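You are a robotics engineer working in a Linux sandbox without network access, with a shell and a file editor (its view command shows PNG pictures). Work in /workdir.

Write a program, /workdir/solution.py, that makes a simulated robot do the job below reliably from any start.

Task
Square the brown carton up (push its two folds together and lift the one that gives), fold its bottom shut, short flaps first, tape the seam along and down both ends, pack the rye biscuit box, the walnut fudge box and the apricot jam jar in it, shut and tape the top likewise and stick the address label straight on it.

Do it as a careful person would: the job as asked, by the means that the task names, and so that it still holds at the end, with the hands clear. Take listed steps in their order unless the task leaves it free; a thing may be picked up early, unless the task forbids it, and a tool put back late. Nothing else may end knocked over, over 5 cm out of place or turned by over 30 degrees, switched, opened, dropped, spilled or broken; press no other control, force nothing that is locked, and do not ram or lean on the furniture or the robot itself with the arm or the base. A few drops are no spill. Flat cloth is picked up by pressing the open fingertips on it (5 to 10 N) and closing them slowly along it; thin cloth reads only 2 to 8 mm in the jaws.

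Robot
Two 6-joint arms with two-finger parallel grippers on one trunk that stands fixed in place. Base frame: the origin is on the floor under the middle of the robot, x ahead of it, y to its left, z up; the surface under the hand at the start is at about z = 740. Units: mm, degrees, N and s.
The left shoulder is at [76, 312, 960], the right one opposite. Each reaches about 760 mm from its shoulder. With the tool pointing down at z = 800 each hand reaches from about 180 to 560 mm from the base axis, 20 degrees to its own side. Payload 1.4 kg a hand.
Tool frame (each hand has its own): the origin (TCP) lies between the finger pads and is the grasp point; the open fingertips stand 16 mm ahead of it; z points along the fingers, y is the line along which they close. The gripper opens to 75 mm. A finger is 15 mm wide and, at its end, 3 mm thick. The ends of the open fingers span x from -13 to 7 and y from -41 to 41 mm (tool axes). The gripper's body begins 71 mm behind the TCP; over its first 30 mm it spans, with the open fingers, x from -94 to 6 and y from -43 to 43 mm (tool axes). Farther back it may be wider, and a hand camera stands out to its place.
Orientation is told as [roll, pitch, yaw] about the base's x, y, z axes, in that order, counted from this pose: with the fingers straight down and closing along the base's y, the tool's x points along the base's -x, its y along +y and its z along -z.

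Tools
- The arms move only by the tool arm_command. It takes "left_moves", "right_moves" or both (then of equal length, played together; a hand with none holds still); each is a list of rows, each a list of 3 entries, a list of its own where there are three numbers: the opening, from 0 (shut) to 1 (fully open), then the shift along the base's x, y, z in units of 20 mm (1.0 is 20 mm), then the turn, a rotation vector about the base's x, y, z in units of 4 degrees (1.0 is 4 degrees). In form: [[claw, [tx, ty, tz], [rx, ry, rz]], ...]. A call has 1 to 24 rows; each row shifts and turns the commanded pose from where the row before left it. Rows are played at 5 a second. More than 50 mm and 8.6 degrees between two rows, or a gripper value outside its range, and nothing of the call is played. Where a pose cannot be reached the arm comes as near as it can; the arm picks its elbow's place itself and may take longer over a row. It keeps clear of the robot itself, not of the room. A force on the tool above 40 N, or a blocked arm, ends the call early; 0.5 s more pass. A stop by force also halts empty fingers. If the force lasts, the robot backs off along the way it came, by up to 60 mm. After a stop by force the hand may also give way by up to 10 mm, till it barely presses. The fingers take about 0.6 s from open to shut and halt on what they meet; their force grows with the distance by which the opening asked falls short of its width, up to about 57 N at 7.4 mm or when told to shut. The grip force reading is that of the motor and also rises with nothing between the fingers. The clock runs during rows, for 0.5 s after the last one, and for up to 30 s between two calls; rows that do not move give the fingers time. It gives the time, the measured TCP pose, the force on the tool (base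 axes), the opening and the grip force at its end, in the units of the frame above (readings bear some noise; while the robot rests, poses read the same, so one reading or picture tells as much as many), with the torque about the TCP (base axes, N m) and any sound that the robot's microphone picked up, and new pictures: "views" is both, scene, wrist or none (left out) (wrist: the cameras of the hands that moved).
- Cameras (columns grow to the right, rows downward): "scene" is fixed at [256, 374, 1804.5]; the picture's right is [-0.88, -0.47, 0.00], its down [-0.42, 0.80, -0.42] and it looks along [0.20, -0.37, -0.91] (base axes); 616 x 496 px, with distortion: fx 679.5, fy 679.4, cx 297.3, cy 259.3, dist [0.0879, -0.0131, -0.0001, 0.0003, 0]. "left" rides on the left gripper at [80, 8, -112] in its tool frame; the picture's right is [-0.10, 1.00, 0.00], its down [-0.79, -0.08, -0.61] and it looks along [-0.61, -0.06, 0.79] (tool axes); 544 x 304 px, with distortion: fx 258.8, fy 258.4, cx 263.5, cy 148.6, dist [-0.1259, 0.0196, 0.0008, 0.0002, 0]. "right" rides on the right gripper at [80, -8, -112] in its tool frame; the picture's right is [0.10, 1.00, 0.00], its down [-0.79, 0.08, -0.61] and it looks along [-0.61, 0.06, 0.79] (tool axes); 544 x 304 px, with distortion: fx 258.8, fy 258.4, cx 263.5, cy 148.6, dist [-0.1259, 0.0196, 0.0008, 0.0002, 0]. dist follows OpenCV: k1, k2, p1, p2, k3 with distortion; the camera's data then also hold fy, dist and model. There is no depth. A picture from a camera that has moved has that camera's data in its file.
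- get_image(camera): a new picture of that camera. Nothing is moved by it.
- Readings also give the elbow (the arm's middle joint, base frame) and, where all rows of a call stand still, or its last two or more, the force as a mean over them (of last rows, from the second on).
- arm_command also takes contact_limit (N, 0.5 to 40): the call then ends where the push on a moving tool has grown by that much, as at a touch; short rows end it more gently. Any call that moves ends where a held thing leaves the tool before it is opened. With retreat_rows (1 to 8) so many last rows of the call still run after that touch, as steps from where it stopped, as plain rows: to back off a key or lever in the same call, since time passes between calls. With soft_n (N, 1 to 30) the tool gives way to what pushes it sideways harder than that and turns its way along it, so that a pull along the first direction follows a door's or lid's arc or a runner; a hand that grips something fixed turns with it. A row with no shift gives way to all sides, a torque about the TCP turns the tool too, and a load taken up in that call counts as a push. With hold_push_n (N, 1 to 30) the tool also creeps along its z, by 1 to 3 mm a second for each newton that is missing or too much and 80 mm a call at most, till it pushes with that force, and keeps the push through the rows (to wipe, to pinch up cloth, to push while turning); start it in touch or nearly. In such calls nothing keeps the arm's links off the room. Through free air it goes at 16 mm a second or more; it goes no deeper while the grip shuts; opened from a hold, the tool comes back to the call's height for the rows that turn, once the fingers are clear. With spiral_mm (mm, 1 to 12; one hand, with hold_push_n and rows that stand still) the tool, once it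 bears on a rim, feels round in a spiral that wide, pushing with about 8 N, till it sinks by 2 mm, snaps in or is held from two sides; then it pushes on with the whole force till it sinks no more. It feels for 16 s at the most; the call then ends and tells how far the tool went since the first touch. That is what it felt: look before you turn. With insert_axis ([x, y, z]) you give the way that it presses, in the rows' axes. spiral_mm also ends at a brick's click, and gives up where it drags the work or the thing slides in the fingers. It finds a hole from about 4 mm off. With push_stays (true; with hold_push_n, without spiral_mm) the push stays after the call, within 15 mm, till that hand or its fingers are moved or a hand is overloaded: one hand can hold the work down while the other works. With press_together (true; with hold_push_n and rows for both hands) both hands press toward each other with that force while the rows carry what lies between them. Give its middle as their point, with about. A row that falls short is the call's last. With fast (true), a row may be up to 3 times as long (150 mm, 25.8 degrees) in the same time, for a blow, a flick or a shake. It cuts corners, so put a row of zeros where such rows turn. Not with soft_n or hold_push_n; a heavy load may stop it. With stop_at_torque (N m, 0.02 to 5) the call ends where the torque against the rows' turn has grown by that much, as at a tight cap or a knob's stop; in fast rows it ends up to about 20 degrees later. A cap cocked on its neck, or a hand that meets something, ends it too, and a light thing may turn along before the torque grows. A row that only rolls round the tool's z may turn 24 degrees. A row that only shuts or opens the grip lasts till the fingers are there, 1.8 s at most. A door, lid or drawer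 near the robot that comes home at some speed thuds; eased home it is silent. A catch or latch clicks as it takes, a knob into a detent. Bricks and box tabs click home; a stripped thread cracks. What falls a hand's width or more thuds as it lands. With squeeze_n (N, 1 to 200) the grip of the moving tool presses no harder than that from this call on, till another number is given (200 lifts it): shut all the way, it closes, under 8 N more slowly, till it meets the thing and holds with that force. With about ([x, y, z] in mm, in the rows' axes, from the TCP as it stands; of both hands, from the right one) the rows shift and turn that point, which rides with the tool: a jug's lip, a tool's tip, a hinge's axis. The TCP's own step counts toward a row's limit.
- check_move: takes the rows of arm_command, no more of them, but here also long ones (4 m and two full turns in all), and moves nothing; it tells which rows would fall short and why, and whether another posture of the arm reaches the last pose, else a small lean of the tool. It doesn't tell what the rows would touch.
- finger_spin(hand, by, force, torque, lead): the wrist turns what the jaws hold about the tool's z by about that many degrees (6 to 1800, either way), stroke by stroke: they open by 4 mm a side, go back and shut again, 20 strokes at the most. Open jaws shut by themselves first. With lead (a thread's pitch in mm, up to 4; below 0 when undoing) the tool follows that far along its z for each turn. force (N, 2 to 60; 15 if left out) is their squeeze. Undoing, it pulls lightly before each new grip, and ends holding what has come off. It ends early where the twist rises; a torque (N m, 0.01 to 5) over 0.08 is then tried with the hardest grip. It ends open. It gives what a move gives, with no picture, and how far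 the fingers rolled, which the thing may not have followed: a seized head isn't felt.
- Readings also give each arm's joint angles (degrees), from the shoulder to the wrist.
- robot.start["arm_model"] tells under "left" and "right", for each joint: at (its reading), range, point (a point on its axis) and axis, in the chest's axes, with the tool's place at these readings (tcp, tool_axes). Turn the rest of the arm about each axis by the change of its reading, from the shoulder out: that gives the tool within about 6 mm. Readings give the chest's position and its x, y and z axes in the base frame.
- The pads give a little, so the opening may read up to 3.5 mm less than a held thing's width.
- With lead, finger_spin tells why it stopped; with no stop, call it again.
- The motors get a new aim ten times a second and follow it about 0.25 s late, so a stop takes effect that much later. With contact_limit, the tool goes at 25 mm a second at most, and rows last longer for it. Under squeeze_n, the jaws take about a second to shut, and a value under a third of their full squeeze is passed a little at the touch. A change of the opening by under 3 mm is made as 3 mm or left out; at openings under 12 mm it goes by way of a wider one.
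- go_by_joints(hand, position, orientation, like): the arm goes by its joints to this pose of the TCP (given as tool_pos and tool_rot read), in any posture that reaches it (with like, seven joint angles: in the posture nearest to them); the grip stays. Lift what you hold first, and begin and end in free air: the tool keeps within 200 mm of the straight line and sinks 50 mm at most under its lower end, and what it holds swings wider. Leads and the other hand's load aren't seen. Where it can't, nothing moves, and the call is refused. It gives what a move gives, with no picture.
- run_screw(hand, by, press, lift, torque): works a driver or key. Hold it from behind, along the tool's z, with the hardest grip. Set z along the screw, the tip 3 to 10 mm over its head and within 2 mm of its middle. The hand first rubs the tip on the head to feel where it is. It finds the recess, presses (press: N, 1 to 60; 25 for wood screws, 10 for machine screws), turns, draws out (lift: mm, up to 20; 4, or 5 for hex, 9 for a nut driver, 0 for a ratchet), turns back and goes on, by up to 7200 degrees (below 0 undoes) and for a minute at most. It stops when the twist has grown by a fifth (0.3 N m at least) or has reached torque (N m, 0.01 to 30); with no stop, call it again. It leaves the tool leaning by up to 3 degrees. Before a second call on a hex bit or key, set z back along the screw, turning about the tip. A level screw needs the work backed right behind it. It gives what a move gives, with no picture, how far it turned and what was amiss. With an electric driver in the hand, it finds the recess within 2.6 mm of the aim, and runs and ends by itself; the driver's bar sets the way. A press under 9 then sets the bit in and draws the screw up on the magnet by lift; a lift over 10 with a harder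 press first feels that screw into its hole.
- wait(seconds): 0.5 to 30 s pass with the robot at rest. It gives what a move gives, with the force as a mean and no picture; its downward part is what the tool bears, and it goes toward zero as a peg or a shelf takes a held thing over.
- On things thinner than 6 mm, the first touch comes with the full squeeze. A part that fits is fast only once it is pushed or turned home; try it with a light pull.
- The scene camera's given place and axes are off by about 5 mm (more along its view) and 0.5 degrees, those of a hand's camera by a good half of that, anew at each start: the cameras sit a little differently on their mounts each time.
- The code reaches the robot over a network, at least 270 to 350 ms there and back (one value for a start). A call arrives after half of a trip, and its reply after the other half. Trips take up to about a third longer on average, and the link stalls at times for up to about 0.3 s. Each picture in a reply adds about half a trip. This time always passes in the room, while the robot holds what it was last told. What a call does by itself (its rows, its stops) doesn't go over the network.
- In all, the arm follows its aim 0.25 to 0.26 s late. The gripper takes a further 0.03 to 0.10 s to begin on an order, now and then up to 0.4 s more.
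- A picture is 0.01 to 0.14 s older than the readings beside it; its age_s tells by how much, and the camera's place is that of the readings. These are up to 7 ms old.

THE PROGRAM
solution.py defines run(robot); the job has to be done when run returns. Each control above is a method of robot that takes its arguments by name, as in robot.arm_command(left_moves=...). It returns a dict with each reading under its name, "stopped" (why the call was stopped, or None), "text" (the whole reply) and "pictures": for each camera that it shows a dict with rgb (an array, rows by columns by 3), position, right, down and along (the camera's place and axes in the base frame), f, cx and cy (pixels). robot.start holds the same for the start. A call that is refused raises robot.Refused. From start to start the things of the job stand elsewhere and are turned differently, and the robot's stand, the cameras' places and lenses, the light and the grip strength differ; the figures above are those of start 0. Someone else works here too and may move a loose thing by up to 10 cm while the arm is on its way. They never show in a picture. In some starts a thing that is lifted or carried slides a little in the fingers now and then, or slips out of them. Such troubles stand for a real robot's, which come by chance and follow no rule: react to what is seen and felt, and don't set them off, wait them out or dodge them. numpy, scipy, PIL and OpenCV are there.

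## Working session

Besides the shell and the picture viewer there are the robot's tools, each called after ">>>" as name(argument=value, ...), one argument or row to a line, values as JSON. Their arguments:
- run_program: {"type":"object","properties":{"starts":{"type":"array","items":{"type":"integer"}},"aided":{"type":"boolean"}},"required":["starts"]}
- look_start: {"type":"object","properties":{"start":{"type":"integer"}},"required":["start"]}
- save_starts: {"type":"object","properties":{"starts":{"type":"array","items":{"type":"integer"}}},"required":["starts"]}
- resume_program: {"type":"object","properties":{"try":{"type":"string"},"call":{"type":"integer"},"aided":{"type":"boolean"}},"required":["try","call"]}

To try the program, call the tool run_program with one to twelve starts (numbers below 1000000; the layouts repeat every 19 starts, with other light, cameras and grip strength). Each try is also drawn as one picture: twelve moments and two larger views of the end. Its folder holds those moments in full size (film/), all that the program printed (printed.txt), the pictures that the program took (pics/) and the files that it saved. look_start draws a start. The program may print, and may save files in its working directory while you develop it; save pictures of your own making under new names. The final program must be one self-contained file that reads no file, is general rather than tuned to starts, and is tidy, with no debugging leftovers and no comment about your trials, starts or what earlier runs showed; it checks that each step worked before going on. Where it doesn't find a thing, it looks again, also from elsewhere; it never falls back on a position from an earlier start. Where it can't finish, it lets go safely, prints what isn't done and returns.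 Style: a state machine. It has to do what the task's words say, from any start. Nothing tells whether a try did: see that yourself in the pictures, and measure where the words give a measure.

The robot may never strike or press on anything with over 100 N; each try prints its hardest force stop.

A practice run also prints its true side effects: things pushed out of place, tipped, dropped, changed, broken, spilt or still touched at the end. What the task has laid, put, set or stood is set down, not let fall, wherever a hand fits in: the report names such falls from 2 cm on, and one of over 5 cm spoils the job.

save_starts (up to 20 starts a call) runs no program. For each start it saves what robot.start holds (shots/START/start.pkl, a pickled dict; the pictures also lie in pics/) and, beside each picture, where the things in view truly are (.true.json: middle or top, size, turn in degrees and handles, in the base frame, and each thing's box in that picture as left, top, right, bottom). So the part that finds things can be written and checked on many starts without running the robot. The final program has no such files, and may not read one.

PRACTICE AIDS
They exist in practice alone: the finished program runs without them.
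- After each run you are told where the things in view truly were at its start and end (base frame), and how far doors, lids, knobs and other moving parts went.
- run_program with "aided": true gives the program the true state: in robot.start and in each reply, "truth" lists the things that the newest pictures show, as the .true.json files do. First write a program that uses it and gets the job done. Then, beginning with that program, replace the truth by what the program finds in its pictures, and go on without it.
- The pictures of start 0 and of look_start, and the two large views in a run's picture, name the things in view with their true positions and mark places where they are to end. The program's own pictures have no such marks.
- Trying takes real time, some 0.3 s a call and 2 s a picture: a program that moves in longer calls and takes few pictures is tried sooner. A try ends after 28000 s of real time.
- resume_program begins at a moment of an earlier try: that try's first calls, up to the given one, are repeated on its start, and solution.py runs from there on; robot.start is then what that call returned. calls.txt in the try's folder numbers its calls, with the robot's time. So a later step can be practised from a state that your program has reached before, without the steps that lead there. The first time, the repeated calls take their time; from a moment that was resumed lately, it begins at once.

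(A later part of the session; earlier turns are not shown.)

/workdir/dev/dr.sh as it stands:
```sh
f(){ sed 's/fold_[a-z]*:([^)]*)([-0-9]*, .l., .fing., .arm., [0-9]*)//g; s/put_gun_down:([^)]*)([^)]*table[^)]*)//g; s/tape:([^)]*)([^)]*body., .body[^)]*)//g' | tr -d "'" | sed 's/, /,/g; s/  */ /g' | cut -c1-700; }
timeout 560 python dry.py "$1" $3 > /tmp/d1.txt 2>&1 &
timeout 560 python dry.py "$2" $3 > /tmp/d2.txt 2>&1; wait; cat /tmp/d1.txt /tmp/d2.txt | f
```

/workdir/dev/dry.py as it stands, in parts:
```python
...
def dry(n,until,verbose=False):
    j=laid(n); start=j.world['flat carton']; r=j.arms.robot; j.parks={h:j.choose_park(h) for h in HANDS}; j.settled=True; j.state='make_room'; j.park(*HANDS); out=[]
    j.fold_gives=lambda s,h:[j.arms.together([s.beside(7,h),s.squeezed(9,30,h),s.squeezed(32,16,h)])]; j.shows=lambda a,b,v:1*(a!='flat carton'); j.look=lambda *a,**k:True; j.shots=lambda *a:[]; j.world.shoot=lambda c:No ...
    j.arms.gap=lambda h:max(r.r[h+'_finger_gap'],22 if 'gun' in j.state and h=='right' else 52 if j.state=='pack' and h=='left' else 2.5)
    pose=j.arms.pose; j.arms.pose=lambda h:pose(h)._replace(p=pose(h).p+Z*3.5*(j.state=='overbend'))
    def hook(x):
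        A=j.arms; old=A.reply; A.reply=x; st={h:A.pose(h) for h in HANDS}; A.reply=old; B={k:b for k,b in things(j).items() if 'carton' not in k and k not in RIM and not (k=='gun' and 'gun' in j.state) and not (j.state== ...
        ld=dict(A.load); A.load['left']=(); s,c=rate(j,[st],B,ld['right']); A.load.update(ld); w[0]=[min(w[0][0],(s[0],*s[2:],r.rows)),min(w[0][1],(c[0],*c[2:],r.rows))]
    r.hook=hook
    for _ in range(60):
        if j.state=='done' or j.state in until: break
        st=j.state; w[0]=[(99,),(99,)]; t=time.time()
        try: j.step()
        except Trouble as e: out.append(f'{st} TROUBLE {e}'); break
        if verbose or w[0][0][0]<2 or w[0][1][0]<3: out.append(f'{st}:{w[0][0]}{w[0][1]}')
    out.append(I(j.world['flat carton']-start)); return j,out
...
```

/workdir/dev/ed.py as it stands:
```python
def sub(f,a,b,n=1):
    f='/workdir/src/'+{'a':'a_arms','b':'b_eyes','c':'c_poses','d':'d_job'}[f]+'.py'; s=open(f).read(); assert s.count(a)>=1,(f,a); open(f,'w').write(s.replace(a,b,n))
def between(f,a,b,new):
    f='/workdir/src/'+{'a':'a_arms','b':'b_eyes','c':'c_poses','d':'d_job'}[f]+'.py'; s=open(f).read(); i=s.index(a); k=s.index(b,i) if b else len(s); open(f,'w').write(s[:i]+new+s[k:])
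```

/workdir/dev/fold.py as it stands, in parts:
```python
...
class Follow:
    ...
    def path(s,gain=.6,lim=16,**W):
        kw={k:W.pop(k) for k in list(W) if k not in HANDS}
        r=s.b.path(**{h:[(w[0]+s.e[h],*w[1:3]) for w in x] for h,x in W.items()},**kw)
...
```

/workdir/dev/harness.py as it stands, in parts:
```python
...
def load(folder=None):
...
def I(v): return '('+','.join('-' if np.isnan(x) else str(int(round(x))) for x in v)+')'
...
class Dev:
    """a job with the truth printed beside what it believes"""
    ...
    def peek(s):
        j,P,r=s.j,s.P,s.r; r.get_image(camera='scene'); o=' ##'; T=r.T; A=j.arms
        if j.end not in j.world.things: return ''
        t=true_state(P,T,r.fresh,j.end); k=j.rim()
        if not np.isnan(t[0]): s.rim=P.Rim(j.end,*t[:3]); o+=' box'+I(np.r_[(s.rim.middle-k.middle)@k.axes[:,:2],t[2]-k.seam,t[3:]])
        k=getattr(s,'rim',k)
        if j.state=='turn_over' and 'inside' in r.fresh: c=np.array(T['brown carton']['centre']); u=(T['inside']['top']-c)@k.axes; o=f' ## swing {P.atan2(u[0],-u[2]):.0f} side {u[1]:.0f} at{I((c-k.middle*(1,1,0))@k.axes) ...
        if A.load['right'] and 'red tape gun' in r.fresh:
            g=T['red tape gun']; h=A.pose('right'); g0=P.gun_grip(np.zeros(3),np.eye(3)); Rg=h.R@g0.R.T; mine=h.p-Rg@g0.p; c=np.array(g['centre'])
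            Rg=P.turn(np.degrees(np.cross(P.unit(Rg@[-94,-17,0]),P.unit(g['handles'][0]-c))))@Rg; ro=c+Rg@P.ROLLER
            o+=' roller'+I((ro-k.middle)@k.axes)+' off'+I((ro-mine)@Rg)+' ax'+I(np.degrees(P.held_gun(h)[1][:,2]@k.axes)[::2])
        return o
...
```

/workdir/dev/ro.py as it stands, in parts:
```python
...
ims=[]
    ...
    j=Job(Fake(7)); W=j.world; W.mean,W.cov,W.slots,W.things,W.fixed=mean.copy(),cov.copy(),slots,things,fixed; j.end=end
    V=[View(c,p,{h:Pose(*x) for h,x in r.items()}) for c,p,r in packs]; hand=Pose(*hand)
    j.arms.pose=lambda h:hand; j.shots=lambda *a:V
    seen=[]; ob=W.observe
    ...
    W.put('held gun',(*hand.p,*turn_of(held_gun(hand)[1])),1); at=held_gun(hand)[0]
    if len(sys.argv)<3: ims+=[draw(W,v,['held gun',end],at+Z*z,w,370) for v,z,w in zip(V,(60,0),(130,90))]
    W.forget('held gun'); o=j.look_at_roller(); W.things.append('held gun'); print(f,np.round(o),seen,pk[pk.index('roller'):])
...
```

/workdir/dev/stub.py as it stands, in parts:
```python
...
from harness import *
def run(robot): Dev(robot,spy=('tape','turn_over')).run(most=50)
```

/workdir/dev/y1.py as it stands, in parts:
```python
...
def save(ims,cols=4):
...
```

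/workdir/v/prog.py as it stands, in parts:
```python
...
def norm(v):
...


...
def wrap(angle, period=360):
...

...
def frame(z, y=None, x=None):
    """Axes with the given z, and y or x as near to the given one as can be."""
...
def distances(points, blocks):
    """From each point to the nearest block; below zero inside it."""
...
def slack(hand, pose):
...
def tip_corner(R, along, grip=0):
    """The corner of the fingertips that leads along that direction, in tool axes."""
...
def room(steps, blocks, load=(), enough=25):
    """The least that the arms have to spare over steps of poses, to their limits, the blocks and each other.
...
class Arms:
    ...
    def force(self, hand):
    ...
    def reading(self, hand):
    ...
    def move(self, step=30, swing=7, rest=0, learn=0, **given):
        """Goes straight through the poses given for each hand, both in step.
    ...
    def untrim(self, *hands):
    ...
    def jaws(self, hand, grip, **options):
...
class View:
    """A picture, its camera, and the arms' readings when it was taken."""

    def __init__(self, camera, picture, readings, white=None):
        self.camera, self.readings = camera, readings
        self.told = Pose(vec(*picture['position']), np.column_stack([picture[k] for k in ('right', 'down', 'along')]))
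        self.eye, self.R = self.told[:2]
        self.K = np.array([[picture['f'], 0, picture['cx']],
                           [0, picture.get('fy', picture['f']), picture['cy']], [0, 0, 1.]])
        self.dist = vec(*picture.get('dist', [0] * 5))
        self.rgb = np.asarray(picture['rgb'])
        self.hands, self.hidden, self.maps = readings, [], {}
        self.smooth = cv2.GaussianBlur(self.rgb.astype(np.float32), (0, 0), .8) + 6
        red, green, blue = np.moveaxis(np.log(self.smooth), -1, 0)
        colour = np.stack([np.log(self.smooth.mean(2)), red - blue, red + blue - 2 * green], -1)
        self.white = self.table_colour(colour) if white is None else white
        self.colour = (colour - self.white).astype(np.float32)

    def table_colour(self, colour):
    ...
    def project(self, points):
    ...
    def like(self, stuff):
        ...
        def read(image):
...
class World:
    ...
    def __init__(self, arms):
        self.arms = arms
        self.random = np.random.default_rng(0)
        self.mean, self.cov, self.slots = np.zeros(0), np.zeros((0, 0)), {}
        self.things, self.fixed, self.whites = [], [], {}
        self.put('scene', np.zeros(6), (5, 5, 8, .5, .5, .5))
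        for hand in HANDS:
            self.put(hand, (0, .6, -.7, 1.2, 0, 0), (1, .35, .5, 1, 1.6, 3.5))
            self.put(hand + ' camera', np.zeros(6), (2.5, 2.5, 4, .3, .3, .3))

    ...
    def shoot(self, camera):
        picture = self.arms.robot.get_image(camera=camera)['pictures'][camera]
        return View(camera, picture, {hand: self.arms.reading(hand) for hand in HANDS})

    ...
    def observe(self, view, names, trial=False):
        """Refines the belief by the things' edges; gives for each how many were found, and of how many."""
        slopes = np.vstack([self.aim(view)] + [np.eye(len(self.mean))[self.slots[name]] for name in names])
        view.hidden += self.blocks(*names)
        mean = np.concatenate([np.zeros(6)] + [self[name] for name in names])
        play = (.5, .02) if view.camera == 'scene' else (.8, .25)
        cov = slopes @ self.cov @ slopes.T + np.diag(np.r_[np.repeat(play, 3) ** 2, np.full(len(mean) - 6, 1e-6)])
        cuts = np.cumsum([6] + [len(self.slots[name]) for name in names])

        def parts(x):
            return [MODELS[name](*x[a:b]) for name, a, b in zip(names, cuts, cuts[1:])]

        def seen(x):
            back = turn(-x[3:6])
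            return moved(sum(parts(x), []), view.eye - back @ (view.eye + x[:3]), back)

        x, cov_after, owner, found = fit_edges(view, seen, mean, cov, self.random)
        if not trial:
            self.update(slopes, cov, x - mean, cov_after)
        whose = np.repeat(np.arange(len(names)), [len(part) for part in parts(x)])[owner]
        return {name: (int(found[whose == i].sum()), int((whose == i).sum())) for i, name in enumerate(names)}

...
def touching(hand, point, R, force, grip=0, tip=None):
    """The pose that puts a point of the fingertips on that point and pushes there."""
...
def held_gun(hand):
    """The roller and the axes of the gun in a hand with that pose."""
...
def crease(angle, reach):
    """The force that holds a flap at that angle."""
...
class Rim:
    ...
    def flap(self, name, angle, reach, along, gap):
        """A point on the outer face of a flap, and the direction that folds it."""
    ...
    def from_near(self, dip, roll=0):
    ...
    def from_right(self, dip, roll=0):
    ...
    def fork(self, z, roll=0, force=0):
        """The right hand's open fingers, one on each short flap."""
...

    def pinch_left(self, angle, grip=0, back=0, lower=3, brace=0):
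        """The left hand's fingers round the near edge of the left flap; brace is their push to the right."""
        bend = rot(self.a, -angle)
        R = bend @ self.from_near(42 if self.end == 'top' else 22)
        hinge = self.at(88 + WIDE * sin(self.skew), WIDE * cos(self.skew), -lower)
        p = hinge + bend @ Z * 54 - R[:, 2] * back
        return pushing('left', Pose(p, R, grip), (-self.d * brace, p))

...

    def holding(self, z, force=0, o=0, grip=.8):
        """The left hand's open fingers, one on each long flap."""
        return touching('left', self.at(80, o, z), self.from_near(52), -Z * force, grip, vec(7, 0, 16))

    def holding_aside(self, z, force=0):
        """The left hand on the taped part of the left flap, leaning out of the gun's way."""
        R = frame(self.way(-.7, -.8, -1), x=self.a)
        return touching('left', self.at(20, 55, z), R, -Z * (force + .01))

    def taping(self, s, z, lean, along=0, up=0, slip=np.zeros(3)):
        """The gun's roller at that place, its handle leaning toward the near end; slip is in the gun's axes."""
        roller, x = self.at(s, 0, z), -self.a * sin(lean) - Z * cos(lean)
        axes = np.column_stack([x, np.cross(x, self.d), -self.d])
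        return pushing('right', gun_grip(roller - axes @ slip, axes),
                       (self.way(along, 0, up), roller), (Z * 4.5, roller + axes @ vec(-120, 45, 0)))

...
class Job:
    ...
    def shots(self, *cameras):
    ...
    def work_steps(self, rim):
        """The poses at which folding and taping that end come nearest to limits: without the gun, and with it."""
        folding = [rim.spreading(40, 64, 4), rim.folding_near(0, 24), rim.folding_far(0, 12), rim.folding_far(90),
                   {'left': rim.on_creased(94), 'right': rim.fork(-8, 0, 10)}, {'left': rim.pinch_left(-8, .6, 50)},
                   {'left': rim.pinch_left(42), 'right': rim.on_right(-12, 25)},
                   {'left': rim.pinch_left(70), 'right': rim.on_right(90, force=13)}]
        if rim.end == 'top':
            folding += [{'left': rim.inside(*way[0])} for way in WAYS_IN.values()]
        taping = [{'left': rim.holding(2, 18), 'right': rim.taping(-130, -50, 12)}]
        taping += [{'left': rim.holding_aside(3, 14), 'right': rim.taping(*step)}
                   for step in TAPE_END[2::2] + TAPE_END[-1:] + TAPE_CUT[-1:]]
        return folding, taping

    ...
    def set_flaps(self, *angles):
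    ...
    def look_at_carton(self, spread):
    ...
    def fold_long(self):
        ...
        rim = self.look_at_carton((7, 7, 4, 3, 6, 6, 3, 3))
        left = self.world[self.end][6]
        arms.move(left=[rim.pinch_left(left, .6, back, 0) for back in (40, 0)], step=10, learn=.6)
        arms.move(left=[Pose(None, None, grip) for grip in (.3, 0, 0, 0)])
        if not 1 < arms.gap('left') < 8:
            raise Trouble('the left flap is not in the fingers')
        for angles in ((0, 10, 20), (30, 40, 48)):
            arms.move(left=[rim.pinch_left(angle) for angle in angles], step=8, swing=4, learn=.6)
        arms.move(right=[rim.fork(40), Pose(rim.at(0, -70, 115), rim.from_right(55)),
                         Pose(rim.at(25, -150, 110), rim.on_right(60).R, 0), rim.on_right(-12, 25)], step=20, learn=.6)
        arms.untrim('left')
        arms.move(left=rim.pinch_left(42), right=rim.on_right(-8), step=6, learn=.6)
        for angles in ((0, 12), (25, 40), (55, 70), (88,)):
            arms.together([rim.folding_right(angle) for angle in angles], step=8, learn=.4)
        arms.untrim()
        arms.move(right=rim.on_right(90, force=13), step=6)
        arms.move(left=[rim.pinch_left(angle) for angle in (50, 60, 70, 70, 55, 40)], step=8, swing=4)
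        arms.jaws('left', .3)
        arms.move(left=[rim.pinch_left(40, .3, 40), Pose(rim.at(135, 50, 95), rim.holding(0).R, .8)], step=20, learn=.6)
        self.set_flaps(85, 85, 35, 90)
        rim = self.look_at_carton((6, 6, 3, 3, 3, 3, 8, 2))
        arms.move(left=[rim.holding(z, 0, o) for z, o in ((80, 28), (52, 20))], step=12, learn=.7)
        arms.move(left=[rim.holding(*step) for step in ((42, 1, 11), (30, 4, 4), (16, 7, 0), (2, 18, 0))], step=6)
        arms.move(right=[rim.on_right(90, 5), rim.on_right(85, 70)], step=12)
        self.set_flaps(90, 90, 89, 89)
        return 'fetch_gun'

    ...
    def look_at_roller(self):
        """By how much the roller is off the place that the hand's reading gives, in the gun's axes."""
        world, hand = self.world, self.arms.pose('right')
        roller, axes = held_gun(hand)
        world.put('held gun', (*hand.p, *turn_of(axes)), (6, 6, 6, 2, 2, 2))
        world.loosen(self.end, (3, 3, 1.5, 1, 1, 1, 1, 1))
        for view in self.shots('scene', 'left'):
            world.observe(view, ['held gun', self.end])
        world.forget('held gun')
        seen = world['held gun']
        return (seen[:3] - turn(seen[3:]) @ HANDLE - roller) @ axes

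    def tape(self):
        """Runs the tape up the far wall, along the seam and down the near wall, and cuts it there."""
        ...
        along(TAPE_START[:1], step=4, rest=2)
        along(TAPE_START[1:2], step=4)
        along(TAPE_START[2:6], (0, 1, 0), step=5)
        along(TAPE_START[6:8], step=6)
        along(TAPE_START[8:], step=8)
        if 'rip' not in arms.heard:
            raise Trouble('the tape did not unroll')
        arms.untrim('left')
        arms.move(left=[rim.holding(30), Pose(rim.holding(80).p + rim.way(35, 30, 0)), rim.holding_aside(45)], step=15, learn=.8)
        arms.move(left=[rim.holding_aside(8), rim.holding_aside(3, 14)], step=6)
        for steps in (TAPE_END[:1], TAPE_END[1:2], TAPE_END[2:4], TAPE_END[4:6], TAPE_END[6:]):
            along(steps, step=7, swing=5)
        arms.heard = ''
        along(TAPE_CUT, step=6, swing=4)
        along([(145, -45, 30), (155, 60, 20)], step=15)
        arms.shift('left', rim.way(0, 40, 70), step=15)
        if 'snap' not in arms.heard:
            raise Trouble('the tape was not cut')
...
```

View /workdir/v/a.png

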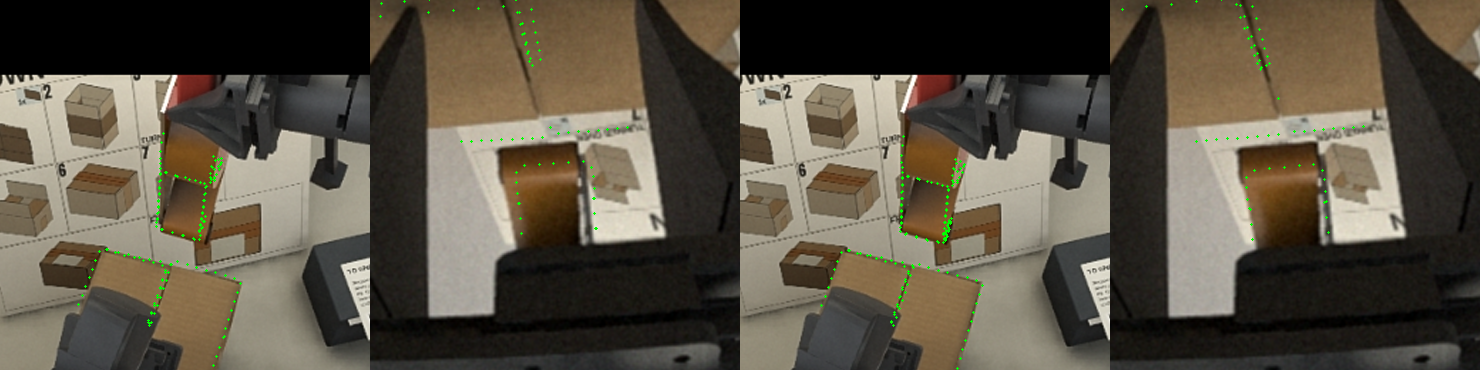

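```bash
cd /workdir/dev; cat > e.py <<'EOF'
from ed import *
sub('b',"def __init__(self, camera, picture, readings, white=None):\n        self.camera, self.readings = camera, readings",
"def __init__(self, camera, picture, readings, load=0):\n        self.camera, self.readings = camera, readings\n        self.play = (.5, .02) if camera == 'scene' else vec(.8, .25) * max(1, load / 3.5 - 1)")
sub('b',"self.white = self.table_colour(colour) if white is None else white\n        self.colour = (colour - self.white).astype(np.float32)","self.colour = (colour - self.table_colour(colour)).astype(np.float32)")
sub('b',"""        return View(camera, picture, {hand: self.arms.reading(hand) for hand in HANDS})""",
"""        load = norm(self.arms.force(camera)) if camera in HANDS else 0
        return View(camera, picture, {hand: self.arms.reading(hand) for hand in HANDS}, load)""")
sub('b',"        play = (.5, .02) if view.camera == 'scene' else (.8, .25)\n","")
sub('b',"np.repeat(play, 3)","np.repeat(view.play, 3)")
sub('b',"self.things, self.fixed, self.whites = [], [], {}","self.things, self.fixed = [], []")
sub('d',"for view in self.shots('scene', 'left'):\n            world.observe(view, ['held gun', self.end])","for view in self.shots('left', 'scene'):\n            world.observe(view, ['held gun', self.end])")
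EOF
python e.py; sed -i "s/for h,x in r.items()}) for c,p,r in packs\]; hand/for h,x in r.items()},20) for c,p,r in sorted(packs,key=lambda p:p[0])]; hand/; s/zip(V,(60,0),(130,90))/zip(V,(0,60),(90,130))/g" ro.py; cat >> ro.py <<'EOF'
if len(sys.argv)<3:
    v=V[0]; c=v.project(at).astype(int); m=np.hstack([v.rgb[c[1]-45:c[1]+45,c[0]-45:c[0]+45]]+[np.repeat((v.like(k)[c[1]-45:c[1]+45,c[0]-45:c[0]+45,None]*255).astype(np.uint8),3,2) for k in ('roll',)])
    m=cv2.resize(m,(740,370)); save(ims[2:]+[m[:,:370],m[:,370:]])
EOF
timeout 100 python ro.py 122_start7
```

```text
122_start7 [ 2. -2.  5.] [('l', (16, 29), (116, 197)), ('s', (15, 94), (33, 97))] roller(-135,-4,22) off(8,4,6) ax(0,0)
```

View /workdir/v/a.png

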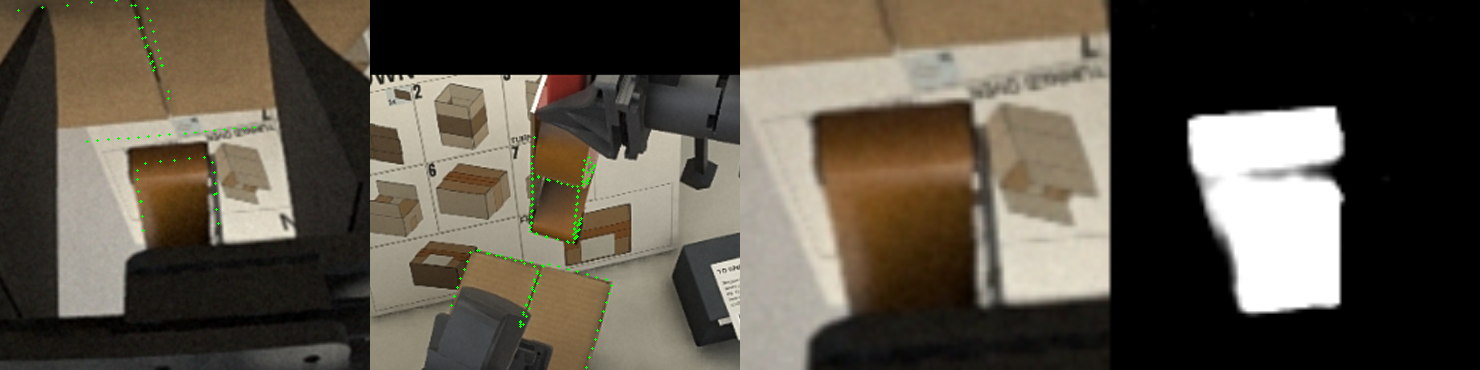

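```bash
cd /workdir/dev; cat > e.py <<'EOF'
from ed import *
sub('d',"for view in self.shots('left', 'scene'):\n            world.observe(view, ['held gun', self.end])","world.observe(*self.shots('left'), ['held gun', self.end])")
EOF
python e.py; sed -i "s/j.shots=lambda \*a:V/j.shots=lambda *a:V[:1]/" ro.py; for i in 1; do timeout 100 python ro.py 122_start7 122_start7; done; python - <<'EOF'
from y1 import *
import glob
(mean,cov,slots,things,fixed,end,hand),packs,pk=pickle.load(open(glob.glob('/workdir/runs/122_start7/roller_*.pkl')[0],'rb'))
print(mean[slots[end]], held_gun(Pose(*hand))[0])
EOF
```

```text
122_start7 [ 2. -1.  3.] [('l', (16, 29), (116, 197))] roller(-135,-4,22) off(8,4,6) ax(0,0)
122_start7 [ 2. -1.  3.] [('l', (16, 29), (116, 197))] roller(-135,-4,22) off(8,4,6) ax(0,0)
[435.8  -5.4 148.4   3.6  90.   90.   89.   89. ] [551.6 -76.8 951.7]
```

```bash
cd /workdir; cat > solution.py <<'EOF'
import sys; sys.path.insert(0,'/workdir/dev')
from harness import *
def run(robot): Dev(robot,spy=('tape','fold_short','fold_long')).run(most=16)
EOF
python - <<'EOF'
s=open('/workdir/dev/harness.py').read()
s=s.replace("""        if A.load['right'] and""","""        if j.state=='pack': o=' ##'+''.join(f' {n[0]}'+I(np.r_[(T[n]['centre']-k.middle*(1,1,0)-(0,0,740))@k.axes,P.wrap(T[n]['yaw']-k.seam,180)]) for n in P.GOODS if n in r.fresh)
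        if A.load['right'] and""")
open('/workdir/dev/harness.py','w').write(s)
EOF
sed -i "s/spy=('tape',/spy=('pack','tape',/" solution.py
```

```text
(no output)
```

>>> resume_program(
  try="118_start7",
  call=300,
  aided=true,
)

```text
start 7: the program ran to its end; ended at 923 s after 164 calls; force stops 1, the hardest at 41 N; side effects: parcel back top is still touched; parcel front top is still touched; picture: runs/123_start7/film.png
truly, at the start (base frame, mm): brown carton middle [359.0, 25.0, 742.0], turned -90.0 degrees; rye biscuit box middle [400.0, 240.0, 760.0], turned -90.0 degrees; brown carton inside top [312.0, 25.0, 818.0], turned -90.0 degrees; walnut fudge box middle [305.0, 212.0, 758.0], turned -80.0 degrees; apricot jam jar middle [495.0, 230.0, 765.0], turned -90.0 degrees; address label middle [485.0, -320.0, 815.0], turned -90.0 degrees; brown carton back wall middle [359.0, -125.0, 751.0], turned to 178.0 degrees (shut 90.0, open 0.0); brown carton back bottom flap middle [268.0, -125.0, 751.0], turned to 0.0 degrees (shut 90.0, open 0.0); brown carton back top flap middle [451.0, -125.0, 751.0], turned to 0.0 degrees (shut 90.0, open 0.0); brown carton front bottom flap middle [268.0, 25.0, 742.0], turned to 0.0 degrees (shut 90.0, open 0.0); brown carton left wall middle [359.0, 50.0, 748.0], turned to 2.0 degrees (shut 90.0, open 0.0); brown carton left bottom flap middle [272.0, 50.0, 748.0], turned to 0.0 degrees (shut 90.0, open 0.0); brown carton left top flap middle [447.0, 50.0, 748.0], turned to 0.0 degrees (shut 90.0, open 0.0); brown carton front top flap middle [451.0, 25.0, 742.0], turned to 0.0 degrees (shut 90.0, open 0.0); label feeder middle [515.0, -320.0, 777.0], turned -90.0 degrees; red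 tape gun middle [386.0, -455.0, 769.0], turned 0.0 degrees
truly, at the end (base frame, mm): brown carton middle [463.0, -1.0, 795.0], turned 164.0 degrees; rye biscuit box middle [471.0, 119.0, 774.0], turned 163.0 degrees; walnut fudge box middle [455.0, 49.0, 768.0], turned 161.0 degrees; apricot jam jar middle [545.0, 55.0, 777.0], turned -92.0 degrees; brown carton front top flap middle [463.0, 1.0, 885.0], turned to 11.2 degrees (shut 90.0, open 0.0); brown carton right top flap middle [424.0, 86.0, 851.0], turned to 85.5 degrees (shut 90.0, open 0.0); brown carton back top flap middle [500.0, 113.0, 880.0], turned to 49.1 degrees (shut 90.0, open 0.0); brown carton right wall middle [388.0, 101.0, 799.0], turned to 91.5 degrees (shut 90.0, open 0.0); brown carton back wall middle [510.0, 145.0, 804.0], turned to 88.5 degrees (shut 90.0, open 0.0); brown carton left top flap middle [547.0, 53.0, 850.0], turned to 88.2 degrees (shut 90.0, open 0.0); brown carton front bottom flap middle [474.0, 39.0, 744.0], turned to 90.0 degrees (shut 90.0, open 0.0); brown carton left wall middle [584.0, 44.0, 799.0], turned to 91.5 degrees (shut 90.0, open 0.0); brown carton left bottom flap middle [549.0, 58.0, 750.0], turned to 89.7 degrees (shut 90.0, open 0.0); parcel leaflet middle [705.0, -70.0, 873.0], turned -90.0 degrees; label feeder middle [515.0, -320.0, 777.0], turned -90.0 degrees; red tape gun middle [361.0, -470.0, 769.0], turned 36.0 degrees
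truly, parts that move: brown carton back wall turns from 90 (shut) to 0 (open) degrees: 178 at the start, 87.6 to 178 on the way, 88.5 at the end; brown carton back bottom flap turns from 90 (shut) to 0 (open) degrees: 0 at the start, 0 to 90.3 on the way, 90 at the end; brown carton back top flap turns from 90 (shut) to 0 (open) degrees: 0 at the start, -8.9 to 49.1 on the way, 49.1 at the end; brown carton front bottom flap turns from 90 (shut) to 0 (open) degrees: 0 at the start, 0 to 90.3 on the way, 90 at the end; brown carton left wall turns from 90 (shut) to 0 (open) degrees: 2 at the start, 2 to 92.4 on the way, 91.5 at the end; brown carton left bottom flap turns from 90 (shut) to 0 (open) degrees: 0 at the start, 0 to 90 on the way, 89.7 at the end; brown carton left top flap turns from 90 (shut) to 0 (open) degrees: 0 at the start, -8.8 to 105.3 on the way, 88.2 at the end; brown carton front top flap turns from 90 (shut) to 0 (open) degrees: 0 at the start, -11.6 to 17.5 on the way, 11.2 at the end
 [305] look top ok true(472,35,149,-2,0,1,0,4) err(-9,2,1,0,0,0,-1,2) s101/274 r106/201 l109/183
== 305 spread top (6s)
== 310 pack top (13s)
 [316] look rye bis ok true(400,240,-90) err(-10,2,1) l32/64 s15/38
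 [320] look rye bis ok true(400,240,-90) err(-6,2,1) l34/34 s0/23
== 338 pack top (47s)
 [342] look walnut  ok true(305,212,-80) err(-4,3,0) l25/62 s7/15
 [346] look walnut  ok true(305,212,-80) err(-5,2,0) l31/31 s0/18
== 364 pack top (78s)
 [368] look apricot ok true(495,230,-90) err(-8,2,0) l20/33 s12/20
 [372] look apricot ok true(495,230,-90) err(-8,0,0) l49/55 s0/0
== 390 pack top (108s)
== 390 fold_short top (108s)
 [397] look top ok true(472,34,151,-2,-1,-1,-9,-11) err(-7,3,0,0,0,0,0,9) s106/226 r79/203 l105/193
== 435 fold_long top (166s)
 [439] look top ok true(471,34,151,-2,101,101,-9,-11) err(-8,3,1,-1,-1,-2,0,9) s79/128 l57/139
   [462] ['stopped in row 8 (left hand): the force on the tool passed its limit at 41 N (the readings are from after the ']
TROUBLE fold_long Blocked('stopped in row 8 (left hand): the force on the tool passed its limit at 41 N (the readings are from after the stop); the commanded pose is now the measured one') touched = self.play({hand: track + track[-1:] * rest for hand, track i
 [464]  true(486,71,164,-2,86,88,49,11) l(98,49,39)F(4,2,5) r(2,-66,13)F(-3,-5,4)
```

View /workdir/runs/123_start7/film.png

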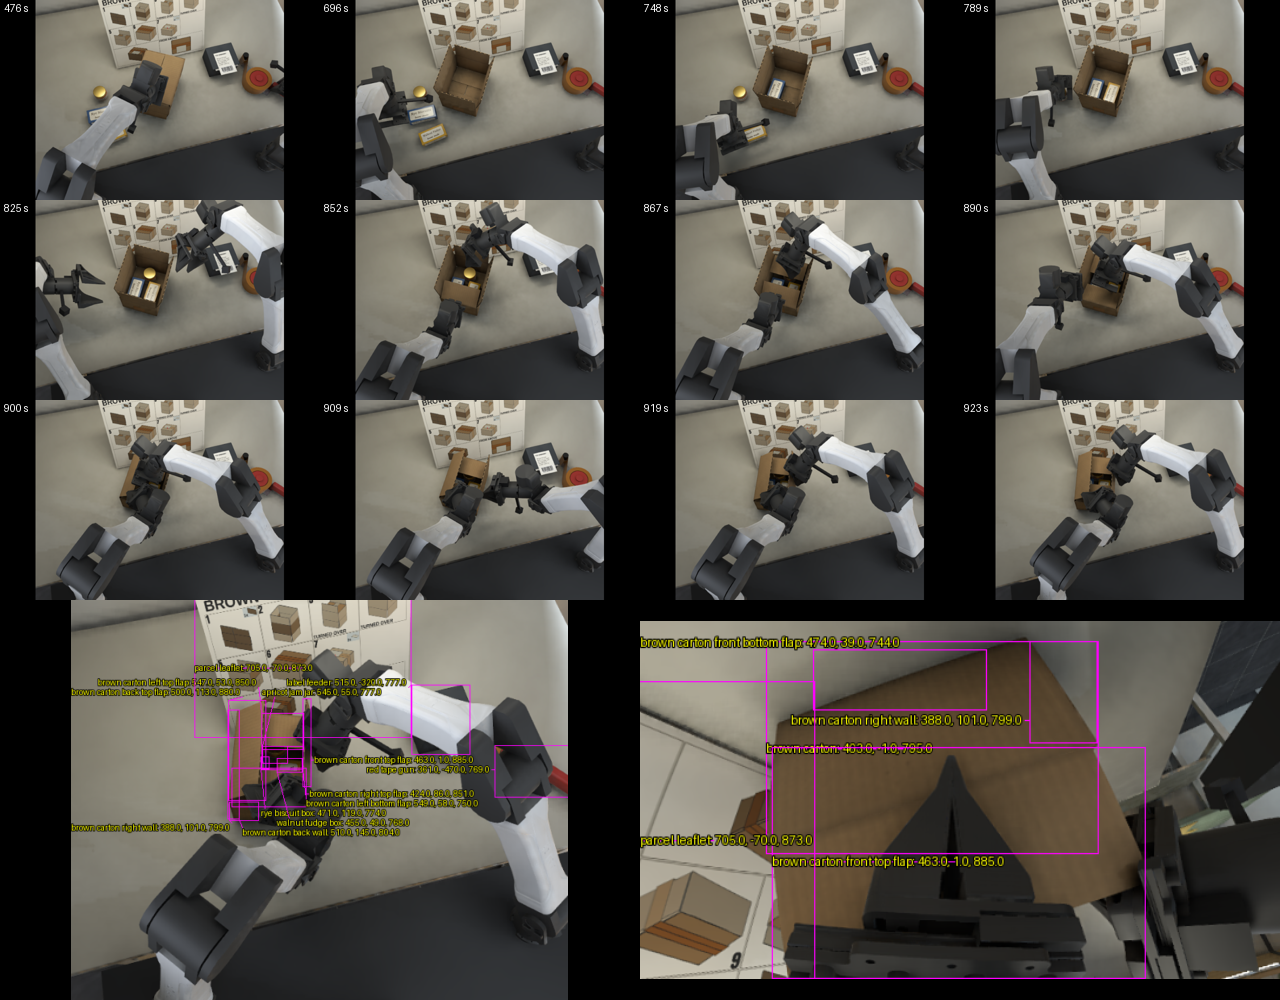

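```bash
cd /workdir; awk '$1>310' runs/123_start7/log.txt | cut -c1-175 | sed 's/fold_//' | awk 'NR<=12 || NR>=20'
```

```text
311 pack t685 |r (-115,-579,106) e(-1,-1,-1) F(-2,0,0) g75  ## r(164,143,20,-60) w(232,71,18,-50) a(77,182,25,-60)
313 pack t688 |l (186,149,57) e(4,2,-2) F(-4,2,0) g75  ## r(164,143,20,-60) w(232,71,18,-50) a(77,182,25,-60)
317 pack t694 |l (190,179,-4) e(3,2,-4) F(-3,1,0) g75  ## r(164,143,20,-60) w(232,71,18,-50) a(77,182,25,-60)
321 pack t698 |l (184,181,-34) e(4,3,-2) F(2,-1,0) g75  ## r(164,143,20,-60) w(232,71,18,-50) a(77,182,25,-60)
323 pack t701 |l (184,180,-80) e(4,3,-2) F(0,0,2) g75  ## r(164,143,20,-60) w(232,71,18,-50) a(77,182,25,-60)
325 pack t704 |l (185,179,-80) e(4,2,-3) F(1,0,1) g54  ## r(163,143,20,-60) w(232,71,18,-50) a(77,182,25,-60)
327 pack t707 |l (185,179,8) e(5,2,-5) F(0,0,-2) g54  ## r(164,143,107,-60) w(232,71,18,-50) a(77,182,25,-60)
329 pack t713 |l (-2,4,135) e(3,4,-2) F(2,-1,-1) g54  ## r(43,6,227,0) w(232,71,18,-50) a(77,182,25,-60)
331 pack t718 |l (-14,31,-27) e(4,1,-1) F(-3,0,1) g54  ## r(30,36,73,-1) w(231,71,18,-50) a(76,181,25,-60)
333 pack t721 |l (-17,33,-67) e(3,1,0) F(0,0,1) g54  ## r(25,34,33,-2) w(229,72,18,-51) a(72,180,25,-61)
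335 pack t723 |l (-14,34,-69) e(5,2,-2) F(-2,-1,1) g64  ## r(26,35,27,-2) w(227,71,18,-51) a(70,179,25,-61)
337 pack t728 |l (-5,0,134) e(4,2,-4) F(-6,1,1) g64  ## r(27,35,27,-3) w(227,72,18,-51) a(70,180,25,-61)
357 pack t761 |l (-15,-28,-27) e(5,4,-2) F(-2,0,0) g52  ## r(26,36,27,-3) w(22,-29,69,-4) a(70,180,25,-61)
359 pack t764 |l (-14,-30,-67) e(6,3,-1) F(-6,-1,1) g52  ## r(26,36,27,-3) w(25,-31,30,-4) a(70,181,25,-61)
361 pack t767 |l (-14,-31,-67) e(6,3,-1) F(-1,1,2) g62  ## r(27,41,27,0) w(23,-31,25,-3) a(70,182,25,-61)
363 pack t772 |l (-5,-1,134) e(5,3,-5) F(2,0,-1) g62  ## r(27,40,27,-1) w(24,-32,25,-3) a(71,182,25,-61)
365 pack t776 |l (119,207,50) e(6,2,-4) F(3,-3,-1) g75  ## r(27,40,27,-1) w(24,-32,25,-3) a(71,182,25,-61)
369 pack t782 |l (86,181,0) e(5,2,-4) F(-2,1,0) g75  ## r(27,40,27,-1) w(24,-32,25,-3) a(71,182,25,-61)
373 pack t785 |l (80,179,-30) e(4,3,-2) F(0,0,1) g75  ## r(27,40,27,-1) w(24,-32,25,-3) a(71,182,25,-61)
375 pack t788 |l (81,177,-76) e(5,1,-3) F(3,-1,0) g75  ## r(27,40,27,-1) w(24,-32,25,-3) a(71,182,25,-61)
377 pack t791 |l (81,178,-76) e(4,2,-2) F(0,0,2) g53  ## r(27,40,27,-1) w(24,-32,25,-3) a(70,181,25,-61)
379 pack t794 |l (85,176,9) e(8,0,-7) F(-1,0,-4) g53  ## r(27,40,27,-1) w(24,-32,25,-3) a(75,178,109,-61)
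381 pack t798 |l (-32,2,123) e(8,2,-4) F(2,1,-3) g53  ## r(27,40,27,-1) w(24,-32,25,-3) a(-37,1,221,-76)
383 pack t803 |l (-70,-2,-22) e(-1,0,2) F(-2,-1,3) g53  ## r(28,41,27,-1) w(24,-32,25,-3) a(-72,-2,77,-77)
385 pack t806 |l (-59,0,-68) e(5,0,1) F(2,-1,8) g53  ## r(27,40,27,0) w(24,-32,25,-3) a(-61,0,32,-77)
387 pack t808 |l (-58,0,-71) e(5,0,-1) F(1,0,2) g63  ## r(27,40,27,0) w(24,-32,25,-3) a(-61,0,32,-77)
389 pack t813 |l (-38,2,124) e(4,2,-2) F(6,1,-2) g63  ## r(27,40,27,0) w(24,-32,25,-3) a(-61,0,32,-77)
391 shor t818 |r (-42,-140,104) e(1,-1,-1) F(-2,1,0) g75  ## box(-10,2,1,-2,-1,-1,-9,-11)
394 shor t823 |l (130,126,90) e(4,2,-3) F(0,1,1) g75  ## box(-10,2,1,-2,-1,-1,-9,-11)
398 shor t831 |l (152,7,56) e(6,3,-3) F(-1,0,-1) g0  ## box(-8,1,0,-2,-1,-1,-9,-11)
400 shor t834 |r (-90,-11,72) e(1,-2,3) F(0,-1,1) g75  ## box(-8,1,0,-2,-1,-1,-9,-11)
402 shor t837 |l (125,3,59) e(7,2,-3) F(2,1,0) g0 |r (-70,-8,65) e(1,-3,-2) F(-4,4,-1) g75  ## box(-8,1,0,-2,-1,-1,-9,-11)
404 shor t839 |l (104,2,59) e(15,3,-11) F(7,0,1) g0 |r (-59,-6,69) e(-17,1,2) F(-3,-1,0) g75  ## box(-8,1,0,-2,14,11,-9,-11)
406 shor t841 |l (89,2,47) e(12,3,-7) F(7,0,1) g0 |r (-60,-6,69) e(-13,1,1) F(-2,-3,-1) g75  ## box(-8,1,0,-2,34,11,-9,-11)
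408 shor t844 |l (67,1,35) e(16,2,-9) F(6,0,3) g0 |r (-64,-6,69) e(-8,0,-1) F(-5,3,0) g75  ## box(-9,0,0,-2,62,8,-9,-11)
410 shor t847 |l (48,-5,5) e(-2,2,5) F(1,1,3) g0 |r (-70,-7,70) e(1,-2,0) F(-3,3,1) g75  ## box(-10,1,0,-2,99,3,-9,-11)
412 shor t852 |l (140,-1,-19) e(5,2,-1) F(1,0,1) g0  ## box(-10,1,0,-2,52,2,-9,-11)
414 shor t854 |r (-94,-9,82) e(1,-1,3) F(5,-4,-1) g75  ## box(-10,1,0,-2,52,1,-9,-11)
416 shor t856 |l (127,-3,-19) e(4,1,-2) F(3,0,1) g0 |r (-88,-8,71) e(1,-2,-2) F(-4,4,0) g38  ## box(-10,1,0,-2,52,1,-9,-11)
418 shor t859 |l (120,-3,-14) e(16,2,-12) F(7,1,0) g0 |r (-69,-7,73) e(-18,3,2) F(-5,-1,1) g38  ## box(-6,1,0,-2,52,15,-9,-11)
420 shor t861 |l (121,-3,-15) e(14,3,-11) F(3,-1,1) g0 |r (-53,-5,66) e(-17,5,5) F(-1,-4,1) g38  ## box(-6,1,0,-2,52,34,-9,-11)
422 shor t863 |l (121,-3,-16) e(9,2,-6) F(4,0,0) g0 |r (-39,-6,51) e(-11,11,7) F(1,-2,3) g38  ## box(-6,1,0,-2,52,58,-9,-11)
424 shor t866 |l (120,4,-10) e(9,2,-7) F(1,0,-3) g0 |r (-33,-25,14) e(0,9,6) F(3,-3,2) g37  ## box(-6,1,0,-2,52,100,-9,-11)
426 shor t870 |l (88,13,45) e(6,3,-2) F(2,0,0) g0 |r (-31,-29,10) e(0,5,2) F(-2,5,2) g37  ## box(-7,0,0,-2,52,105,-9,-11)
428 shor t874 |l (70,3,2) e(-9,1,12) F(-1,0,5) g0  ## box(-7,0,0,-2,106,105,-9,-11)
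430 shor t877 |r (-7,-34,22) e(-2,1,0) F(-5,4,2) g75  ## box(-7,0,0,-2,106,99,-9,-11)
432 shor t879 |r (0,-36,7) e(-5,6,2) F(-6,6,1) g74  ## box(-7,0,0,-2,112,101,-9,-11)
434 shor t882 |l (70,8,47) e(4,1,-3) F(1,0,-2) g0  ## box(-7,0,0,-2,101,101,-9,-11)
436 long t885 |l (129,91,89) e(4,3,-3) F(3,-2,-1) g45  ## box(-7,0,0,-2,101,101,-9,-11)
440 long t889 |l (86,85,53) e(6,2,-3) F(2,-1,0) g45  ## box(-9,1,-1,-2,101,100,-9,-11)
442 long t893 |l (85,85,53) e(5,3,-2) F(0,1,0) g3  ## box(-9,1,-1,-2,100,100,-8,-11)
444 long t896 |l (84,59,51) e(6,3,0) F(8,1,4) g3  ## box(-9,1,-1,-2,100,100,20,-11)
446 long t899 |l (86,39,35) e(7,5,1) F(8,0,4) g3  ## box(-10,1,-1,-2,100,100,49,-11)
448 long t904 |r (60,-132,51) e(1,-1,1) F(-1,0,2) g0  ## box(-12,-1,-2,-2,85,89,48,-11)
450 long t906 |l (84,42,39) e(0,1,2) F(-3,-2,1) g3 |r (59,-104,52) e(1,-2,0) F(1,-1,0) g0  ## box(-11,-1,-2,-2,84,88,43,-11)
452 long t909 |l (84,40,38) e(5,10,4) F(-1,4,3) g3 |r (66,-87,46) e(4,-8,-10) F(0,-7,2) g0  ## box(-10,3,-1,-2,84,88,43,2)
454 long t912 |l (92,52,38) e(12,20,4) F(-1,8,0) g3 |r (46,-66,41) e(7,-20,-18) F(2,-14,1) g0  ## box(-7,24,3,-2,84,88,45,7)
456 long t914 |l (96,55,36) e(17,23,2) F(2,9,0) g3 |r (15,-55,23) e(8,-31,-15) F(2,-14,3) g0  ## box(-4,33,6,-2,85,88,47,10)
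458 long t916 |l (95,54,36) e(19,25,1) F(4,12,0) g3 |r (6,-50,17) e(11,-33,-4) F(3,-17,7) g0  ## box(-5,37,8,-2,86,88,48,18)
460 long t919 |r (5,-53,10) e(8,-12,13) F(-2,-10,24) g0  ## box(-5,37,8,-2,86,88,48,17)
462 long t922 |l (98,49,39) e(0,0,0) F(4,2,5) g5  ## box(-5,41,12,-2,86,88,49,11)
```

```bash
cd /workdir/dev; cat > t1.py <<'EOF'
from y8 import *
def pinch(rim,angle,dip,s=90,reach=54,back=0,grip=0):
    bend=rot(rim.a,-angle); R=bend@rim.from_near(dip); return Pose(rim.at(s,WIDE,-3)+bend@Z*reach-R[:,2]*back,R,grip)
def fingers(p):
    pts=[(x,y*(1.5+t),z) for z,x in zip(np.linspace(16,-64,17),np.linspace(-13,-94,17)) for y in (1,-1) for t in (0,3+(16-z)*.2)]+[(-94,y,z) for y in (-43,0,43) for z in (-71,-100)]
    return p.p+np.array(pts)@p.R.T
for end,pl in (('top',(463,36,150)),('top',(445,35,150)),('top',(470,20,144)),('bottom',(438,12,151))):
    rim=Rim(end,*pl); print(end,pl)
    for dip in (5,15,22,32,42):
        o=[]
        for ang in (-8,30,50,62,72):
            p=pinch(rim,ang,dip,92,back=50*(ang<0),grip=.6*(ang<0))
            fl=[min(distances(fingers(p),MODELS[end](*pl,0,90,90,ang,r)[(11 if end=='bottom' else 7)-0*1-(1 if end=='bottom' else 0):][:1])) for r in (0,30,45,60)]
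            o.append(f"{ang}: {slack('left',p):.0f}/{room([{'left':p}],[],enough=40):.0f}"+(I(fl) if ang>30 else ''))
        print('  dip',dip,*o,sep='  ')
EOF
timeout 200 python t1.py
```

```text
top (463, 36, 150)
  dip  5  -8: -2/-5  30: -6/-13  50: -17/-34(50,25,15,16)  62: -24/-48(42,25,13,3)  72: -29/-58(38,25,14,3)
  dip  15  -8: 9/19  30: 15/30  50: 4/7(35,14,10,16)  62: -7/-15(26,13,3,-1)  72: -17/-33(23,13,5,-1)
  dip  22  -8: 17/33  30: 20/39  50: 18/37(24,8,9,16)  62: 5/11(15,4,-1,-1)  72: -6/-13(12,3,0,-2)
  dip  32  -8: 28/40  30: 28/40  50: 27/40(5,7,9,15)  62: 26/38(1,0,-1,0)  72: 10/6(-1,0,-1,-2)
  dip  42  -8: 41/40  30: 38/40  50: 37/40(3,7,9,15)  62: 31/40(1,1,-1,0)  72: 25/28(0,-2,-2,-1)
top (445, 35, 150)
  dip  5  -8: -5/-10  30: -9/-19  50: -20/-41(50,25,15,16)  62: -27/-55(42,25,13,3)  72: -33/-66(38,25,14,3)
  dip  15  -8: 6/12  30: 12/24  50: 2/4(35,14,10,16)  62: -9/-19(26,13,3,-1)  72: -19/-38(23,13,5,-1)
  dip  22  -8: 13/27  30: 17/33  50: 17/34(24,8,9,16)  62: 4/9(15,4,-1,-1)  72: -8/-16(12,3,0,-2)
  dip  32  -8: 25/40  30: 25/40  50: 25/40(5,7,9,15)  62: 25/29(1,0,-1,0)  72: 10/-1(-1,0,-1,-2)
  dip  42  -8: 38/40  30: 35/40  50: 35/40(3,7,9,15)  62: 29/40(1,1,-1,0)  72: 22/18(0,-2,-2,-1)
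top (470, 20, 144)
  dip  5  -8: 3/5  30: -3/-6  50: -14/-28(50,25,15,16)  62: -21/-42(42,25,13,3)  72: -27/-53(38,25,14,3)
  dip  15  -8: 16/33  30: 19/37  50: 4/8(35,14,10,16)  62: -7/-14(26,13,3,-1)  72: -16/-32(23,13,5,-1)
  dip  22  -8: 23/40  30: 23/40  50: 17/35(24,8,9,16)  62: 4/9(15,4,-1,-1)  72: -7/-14(12,3,0,-2)
  dip  32  -8: 35/40  30: 30/40  50: 28/40(5,7,9,15)  62: 22/40(1,0,-1,0)  72: 7/6(-1,0,-1,-2)
  dip  42  -8: 48/40  30: 40/40  50: 37/40(3,7,9,15)  62: 36/40(1,1,-1,0)  72: 24/26(0,-2,-2,-1)
bottom (438, 12, 151)
  dip  5  -8: 6/12  30: 13/26  50: 13/26(50,25,15,16)  62: 4/9(42,25,13,3)  72: -4/-8(38,25,14,3)
  dip  15  -8: 17/34  30: 21/40  50: 19/39(35,14,10,16)  62: 19/38(26,13,3,-1)  72: 9/18(23,13,5,-1)
  dip  22  -8: 25/40  30: 27/40  50: 25/40(24,8,9,16)  62: 24/40(15,4,-1,-1)  72: 19/38(12,3,0,-2)
  dip  32  -8: 38/40  30: 38/40  50: 35/40(5,7,9,15)  62: 32/40(1,0,-1,0)  72: 27/40(-1,0,-1,-2)
  dip  42  -8: 51/40  30: 49/40  50: 36/40(3,7,9,15)  62: 26/40(1,1,-1,0)  72: 19/37(0,-2,-2,-1)
```

```bash
cd /workdir/dev; cat > e.py <<'EOF'
from ed import *
between('c','    def pinch_left(','    def holding(','''    def pinch_left(self, angle, grip=0, back=0, lower=3):
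        """The left hand's fingers round the near edge of the left flap."""
        bend = rot(self.a, -angle)
        R = bend @ self.from_near(42 if self.end == 'top' else 22)
        hinge = self.at(88 + WIDE * sin(self.skew), WIDE * cos(self.skew), -lower)
        return Pose(hinge + bend @ Z * 54 - R[:, 2] * back, R, grip)

    def on_left(self, angle, gap=0, force=0, reach=58, along=50):
        """The left hand's fingertips on the left flap, leaning out of the right hand's way."""
        point, way = self.flap('left', angle, reach, along, gap)
        return touching('left', point, frame(self.way(-.7, -.8, -1), x=self.a), way * (force + .01))

    def on_right(self, angle, gap=0, force=None):
        """The right hand's fingertips on the right flap; if no force is given, with the one that creases it."""
        point, way = self.flap('right', angle, 60, np.interp(angle, (20, 45, 70, 90), (45, 30, 8, -5)), gap)
        R = self.from_right(np.interp(angle, (15, 45, 90), (18, 32, 56)), 15)
        force = crease(angle, 60) * np.interp(angle, (50, 90), (1, .7)) if force is None else force
        return touching('right', point, R, way * force, 0, tip_corner(R, way))

''')
between('c','    def holding_aside(','    def taping(','''    def holding_aside(self, gap, force=0):
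        """The left hand on the left flap beside the tape."""
        return self.on_left(90, gap, force, 22, 20)

''')
between('d',"        arms.move(right=[rim.fork(40), Pose(","        rim = self.look_at_carton((6, 6, 3, 3, 3, 3, 8, 2))","""        arms.move(left=rim.pinch_left(28), step=8, swing=4)
        arms.jaws('left', .3)
        arms.move(left=[rim.pinch_left(28, .3, 45), Pose(rim.at(130, 105, 75), rim.on_left(0).R, 0), rim.on_left(14, 12)],
                  step=15, learn=.7)
        arms.move(left=[rim.on_left(angle, 1, force) for angle, force in ((24, 1), (40, 4), (56, 6), (73, 6), (90, 8))], step=7)
        arms.move(left=rim.on_left(90, 2, 24), step=6)
        arms.move(right=[rim.fork(40), Pose(rim.at(0, -70, 115), rim.from_right(55)),
                         Pose(rim.at(25, -150, 110), rim.on_right(60).R, 0), rim.on_right(-12, 25)], step=20, learn=.6)
        arms.move(right=rim.on_right(-8), step=6, learn=.6)
        for angles in ((0, 12), (25, 40), (55, 70), (88,)):
            arms.move(right=[rim.on_right(angle) for angle in angles], step=8, learn=.4)
        arms.untrim()
        arms.move(right=rim.on_right(90, force=13), step=6)
        arms.move(left=[rim.on_left(*step) for step in ((90, 2, 5), (65, 2, 2), (40, 8), (35, 35))]
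                  + [Pose(rim.at(135, 50, 95), rim.holding(0).R, .8)], step=12, learn=.6)
        self.set_flaps(90, 90, 45, 90)
""")
sub('d',"[rim.on_right(90, 5), rim.on_right(85, 70)]","[rim.on_right(90, 5, 0), rim.on_right(85, 70, 0)]")
sub('d',"""                   {'left': rim.pinch_left(42), 'right': rim.on_right(-12, 25)},
                   {'left': rim.pinch_left(70), 'right': rim.on_right(90, force=13)}]""","""                   {'left': rim.pinch_left(48), 'right': rim.fork(-8, 0, 10)}, {'left': rim.on_left(14, 12)},
                   {'left': rim.on_left(90, 2, 24), 'right': rim.on_right(-12, 25)}, {'right': rim.on_right(90, force=13)}]""")
sub('d',"rim.holding_aside(45)], step=15, learn=.8)\n        arms.move(left=[rim.holding_aside(8), rim.holding_aside(3, 14)]","rim.holding_aside(45)], step=15, learn=.8)\n        arms.move(left=[rim.holding_aside(8), rim.holding_aside(3, 16)]")
EOF
python e.py; sed -i 's/j.shots=lambda \*a:\[\];/j.shots=lambda *a:[]; j.look_at_roller=lambda:np.zeros(3);/' dry.py; bash dr.sh "[7]" "[1]"
```

```text
7 [460. 25. 150.] [ 386. -455. 0.] [ 366. -475. 35.] 2701 pack:(1,l,4,1658)(30,l,fing,walnut,1624) pack:(1,l,4,1777)(42,l,fing,table,1744) (0,0,0)
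1 [416. 15. 144.] [ 320. -387. -2.] [ 300. -407. 35.] 2753 push_aside:(10,l,4,87)(-7,l,fing,aprico,62) turn_gun:(3,l,4,486)(-2,r,cam,body,513) tape:(21,l,4,1232)(-3,l,upper,arm,1184) pack:(13,l,4,1844)(-10,l,cam,body,1801) (79,83,20)
```

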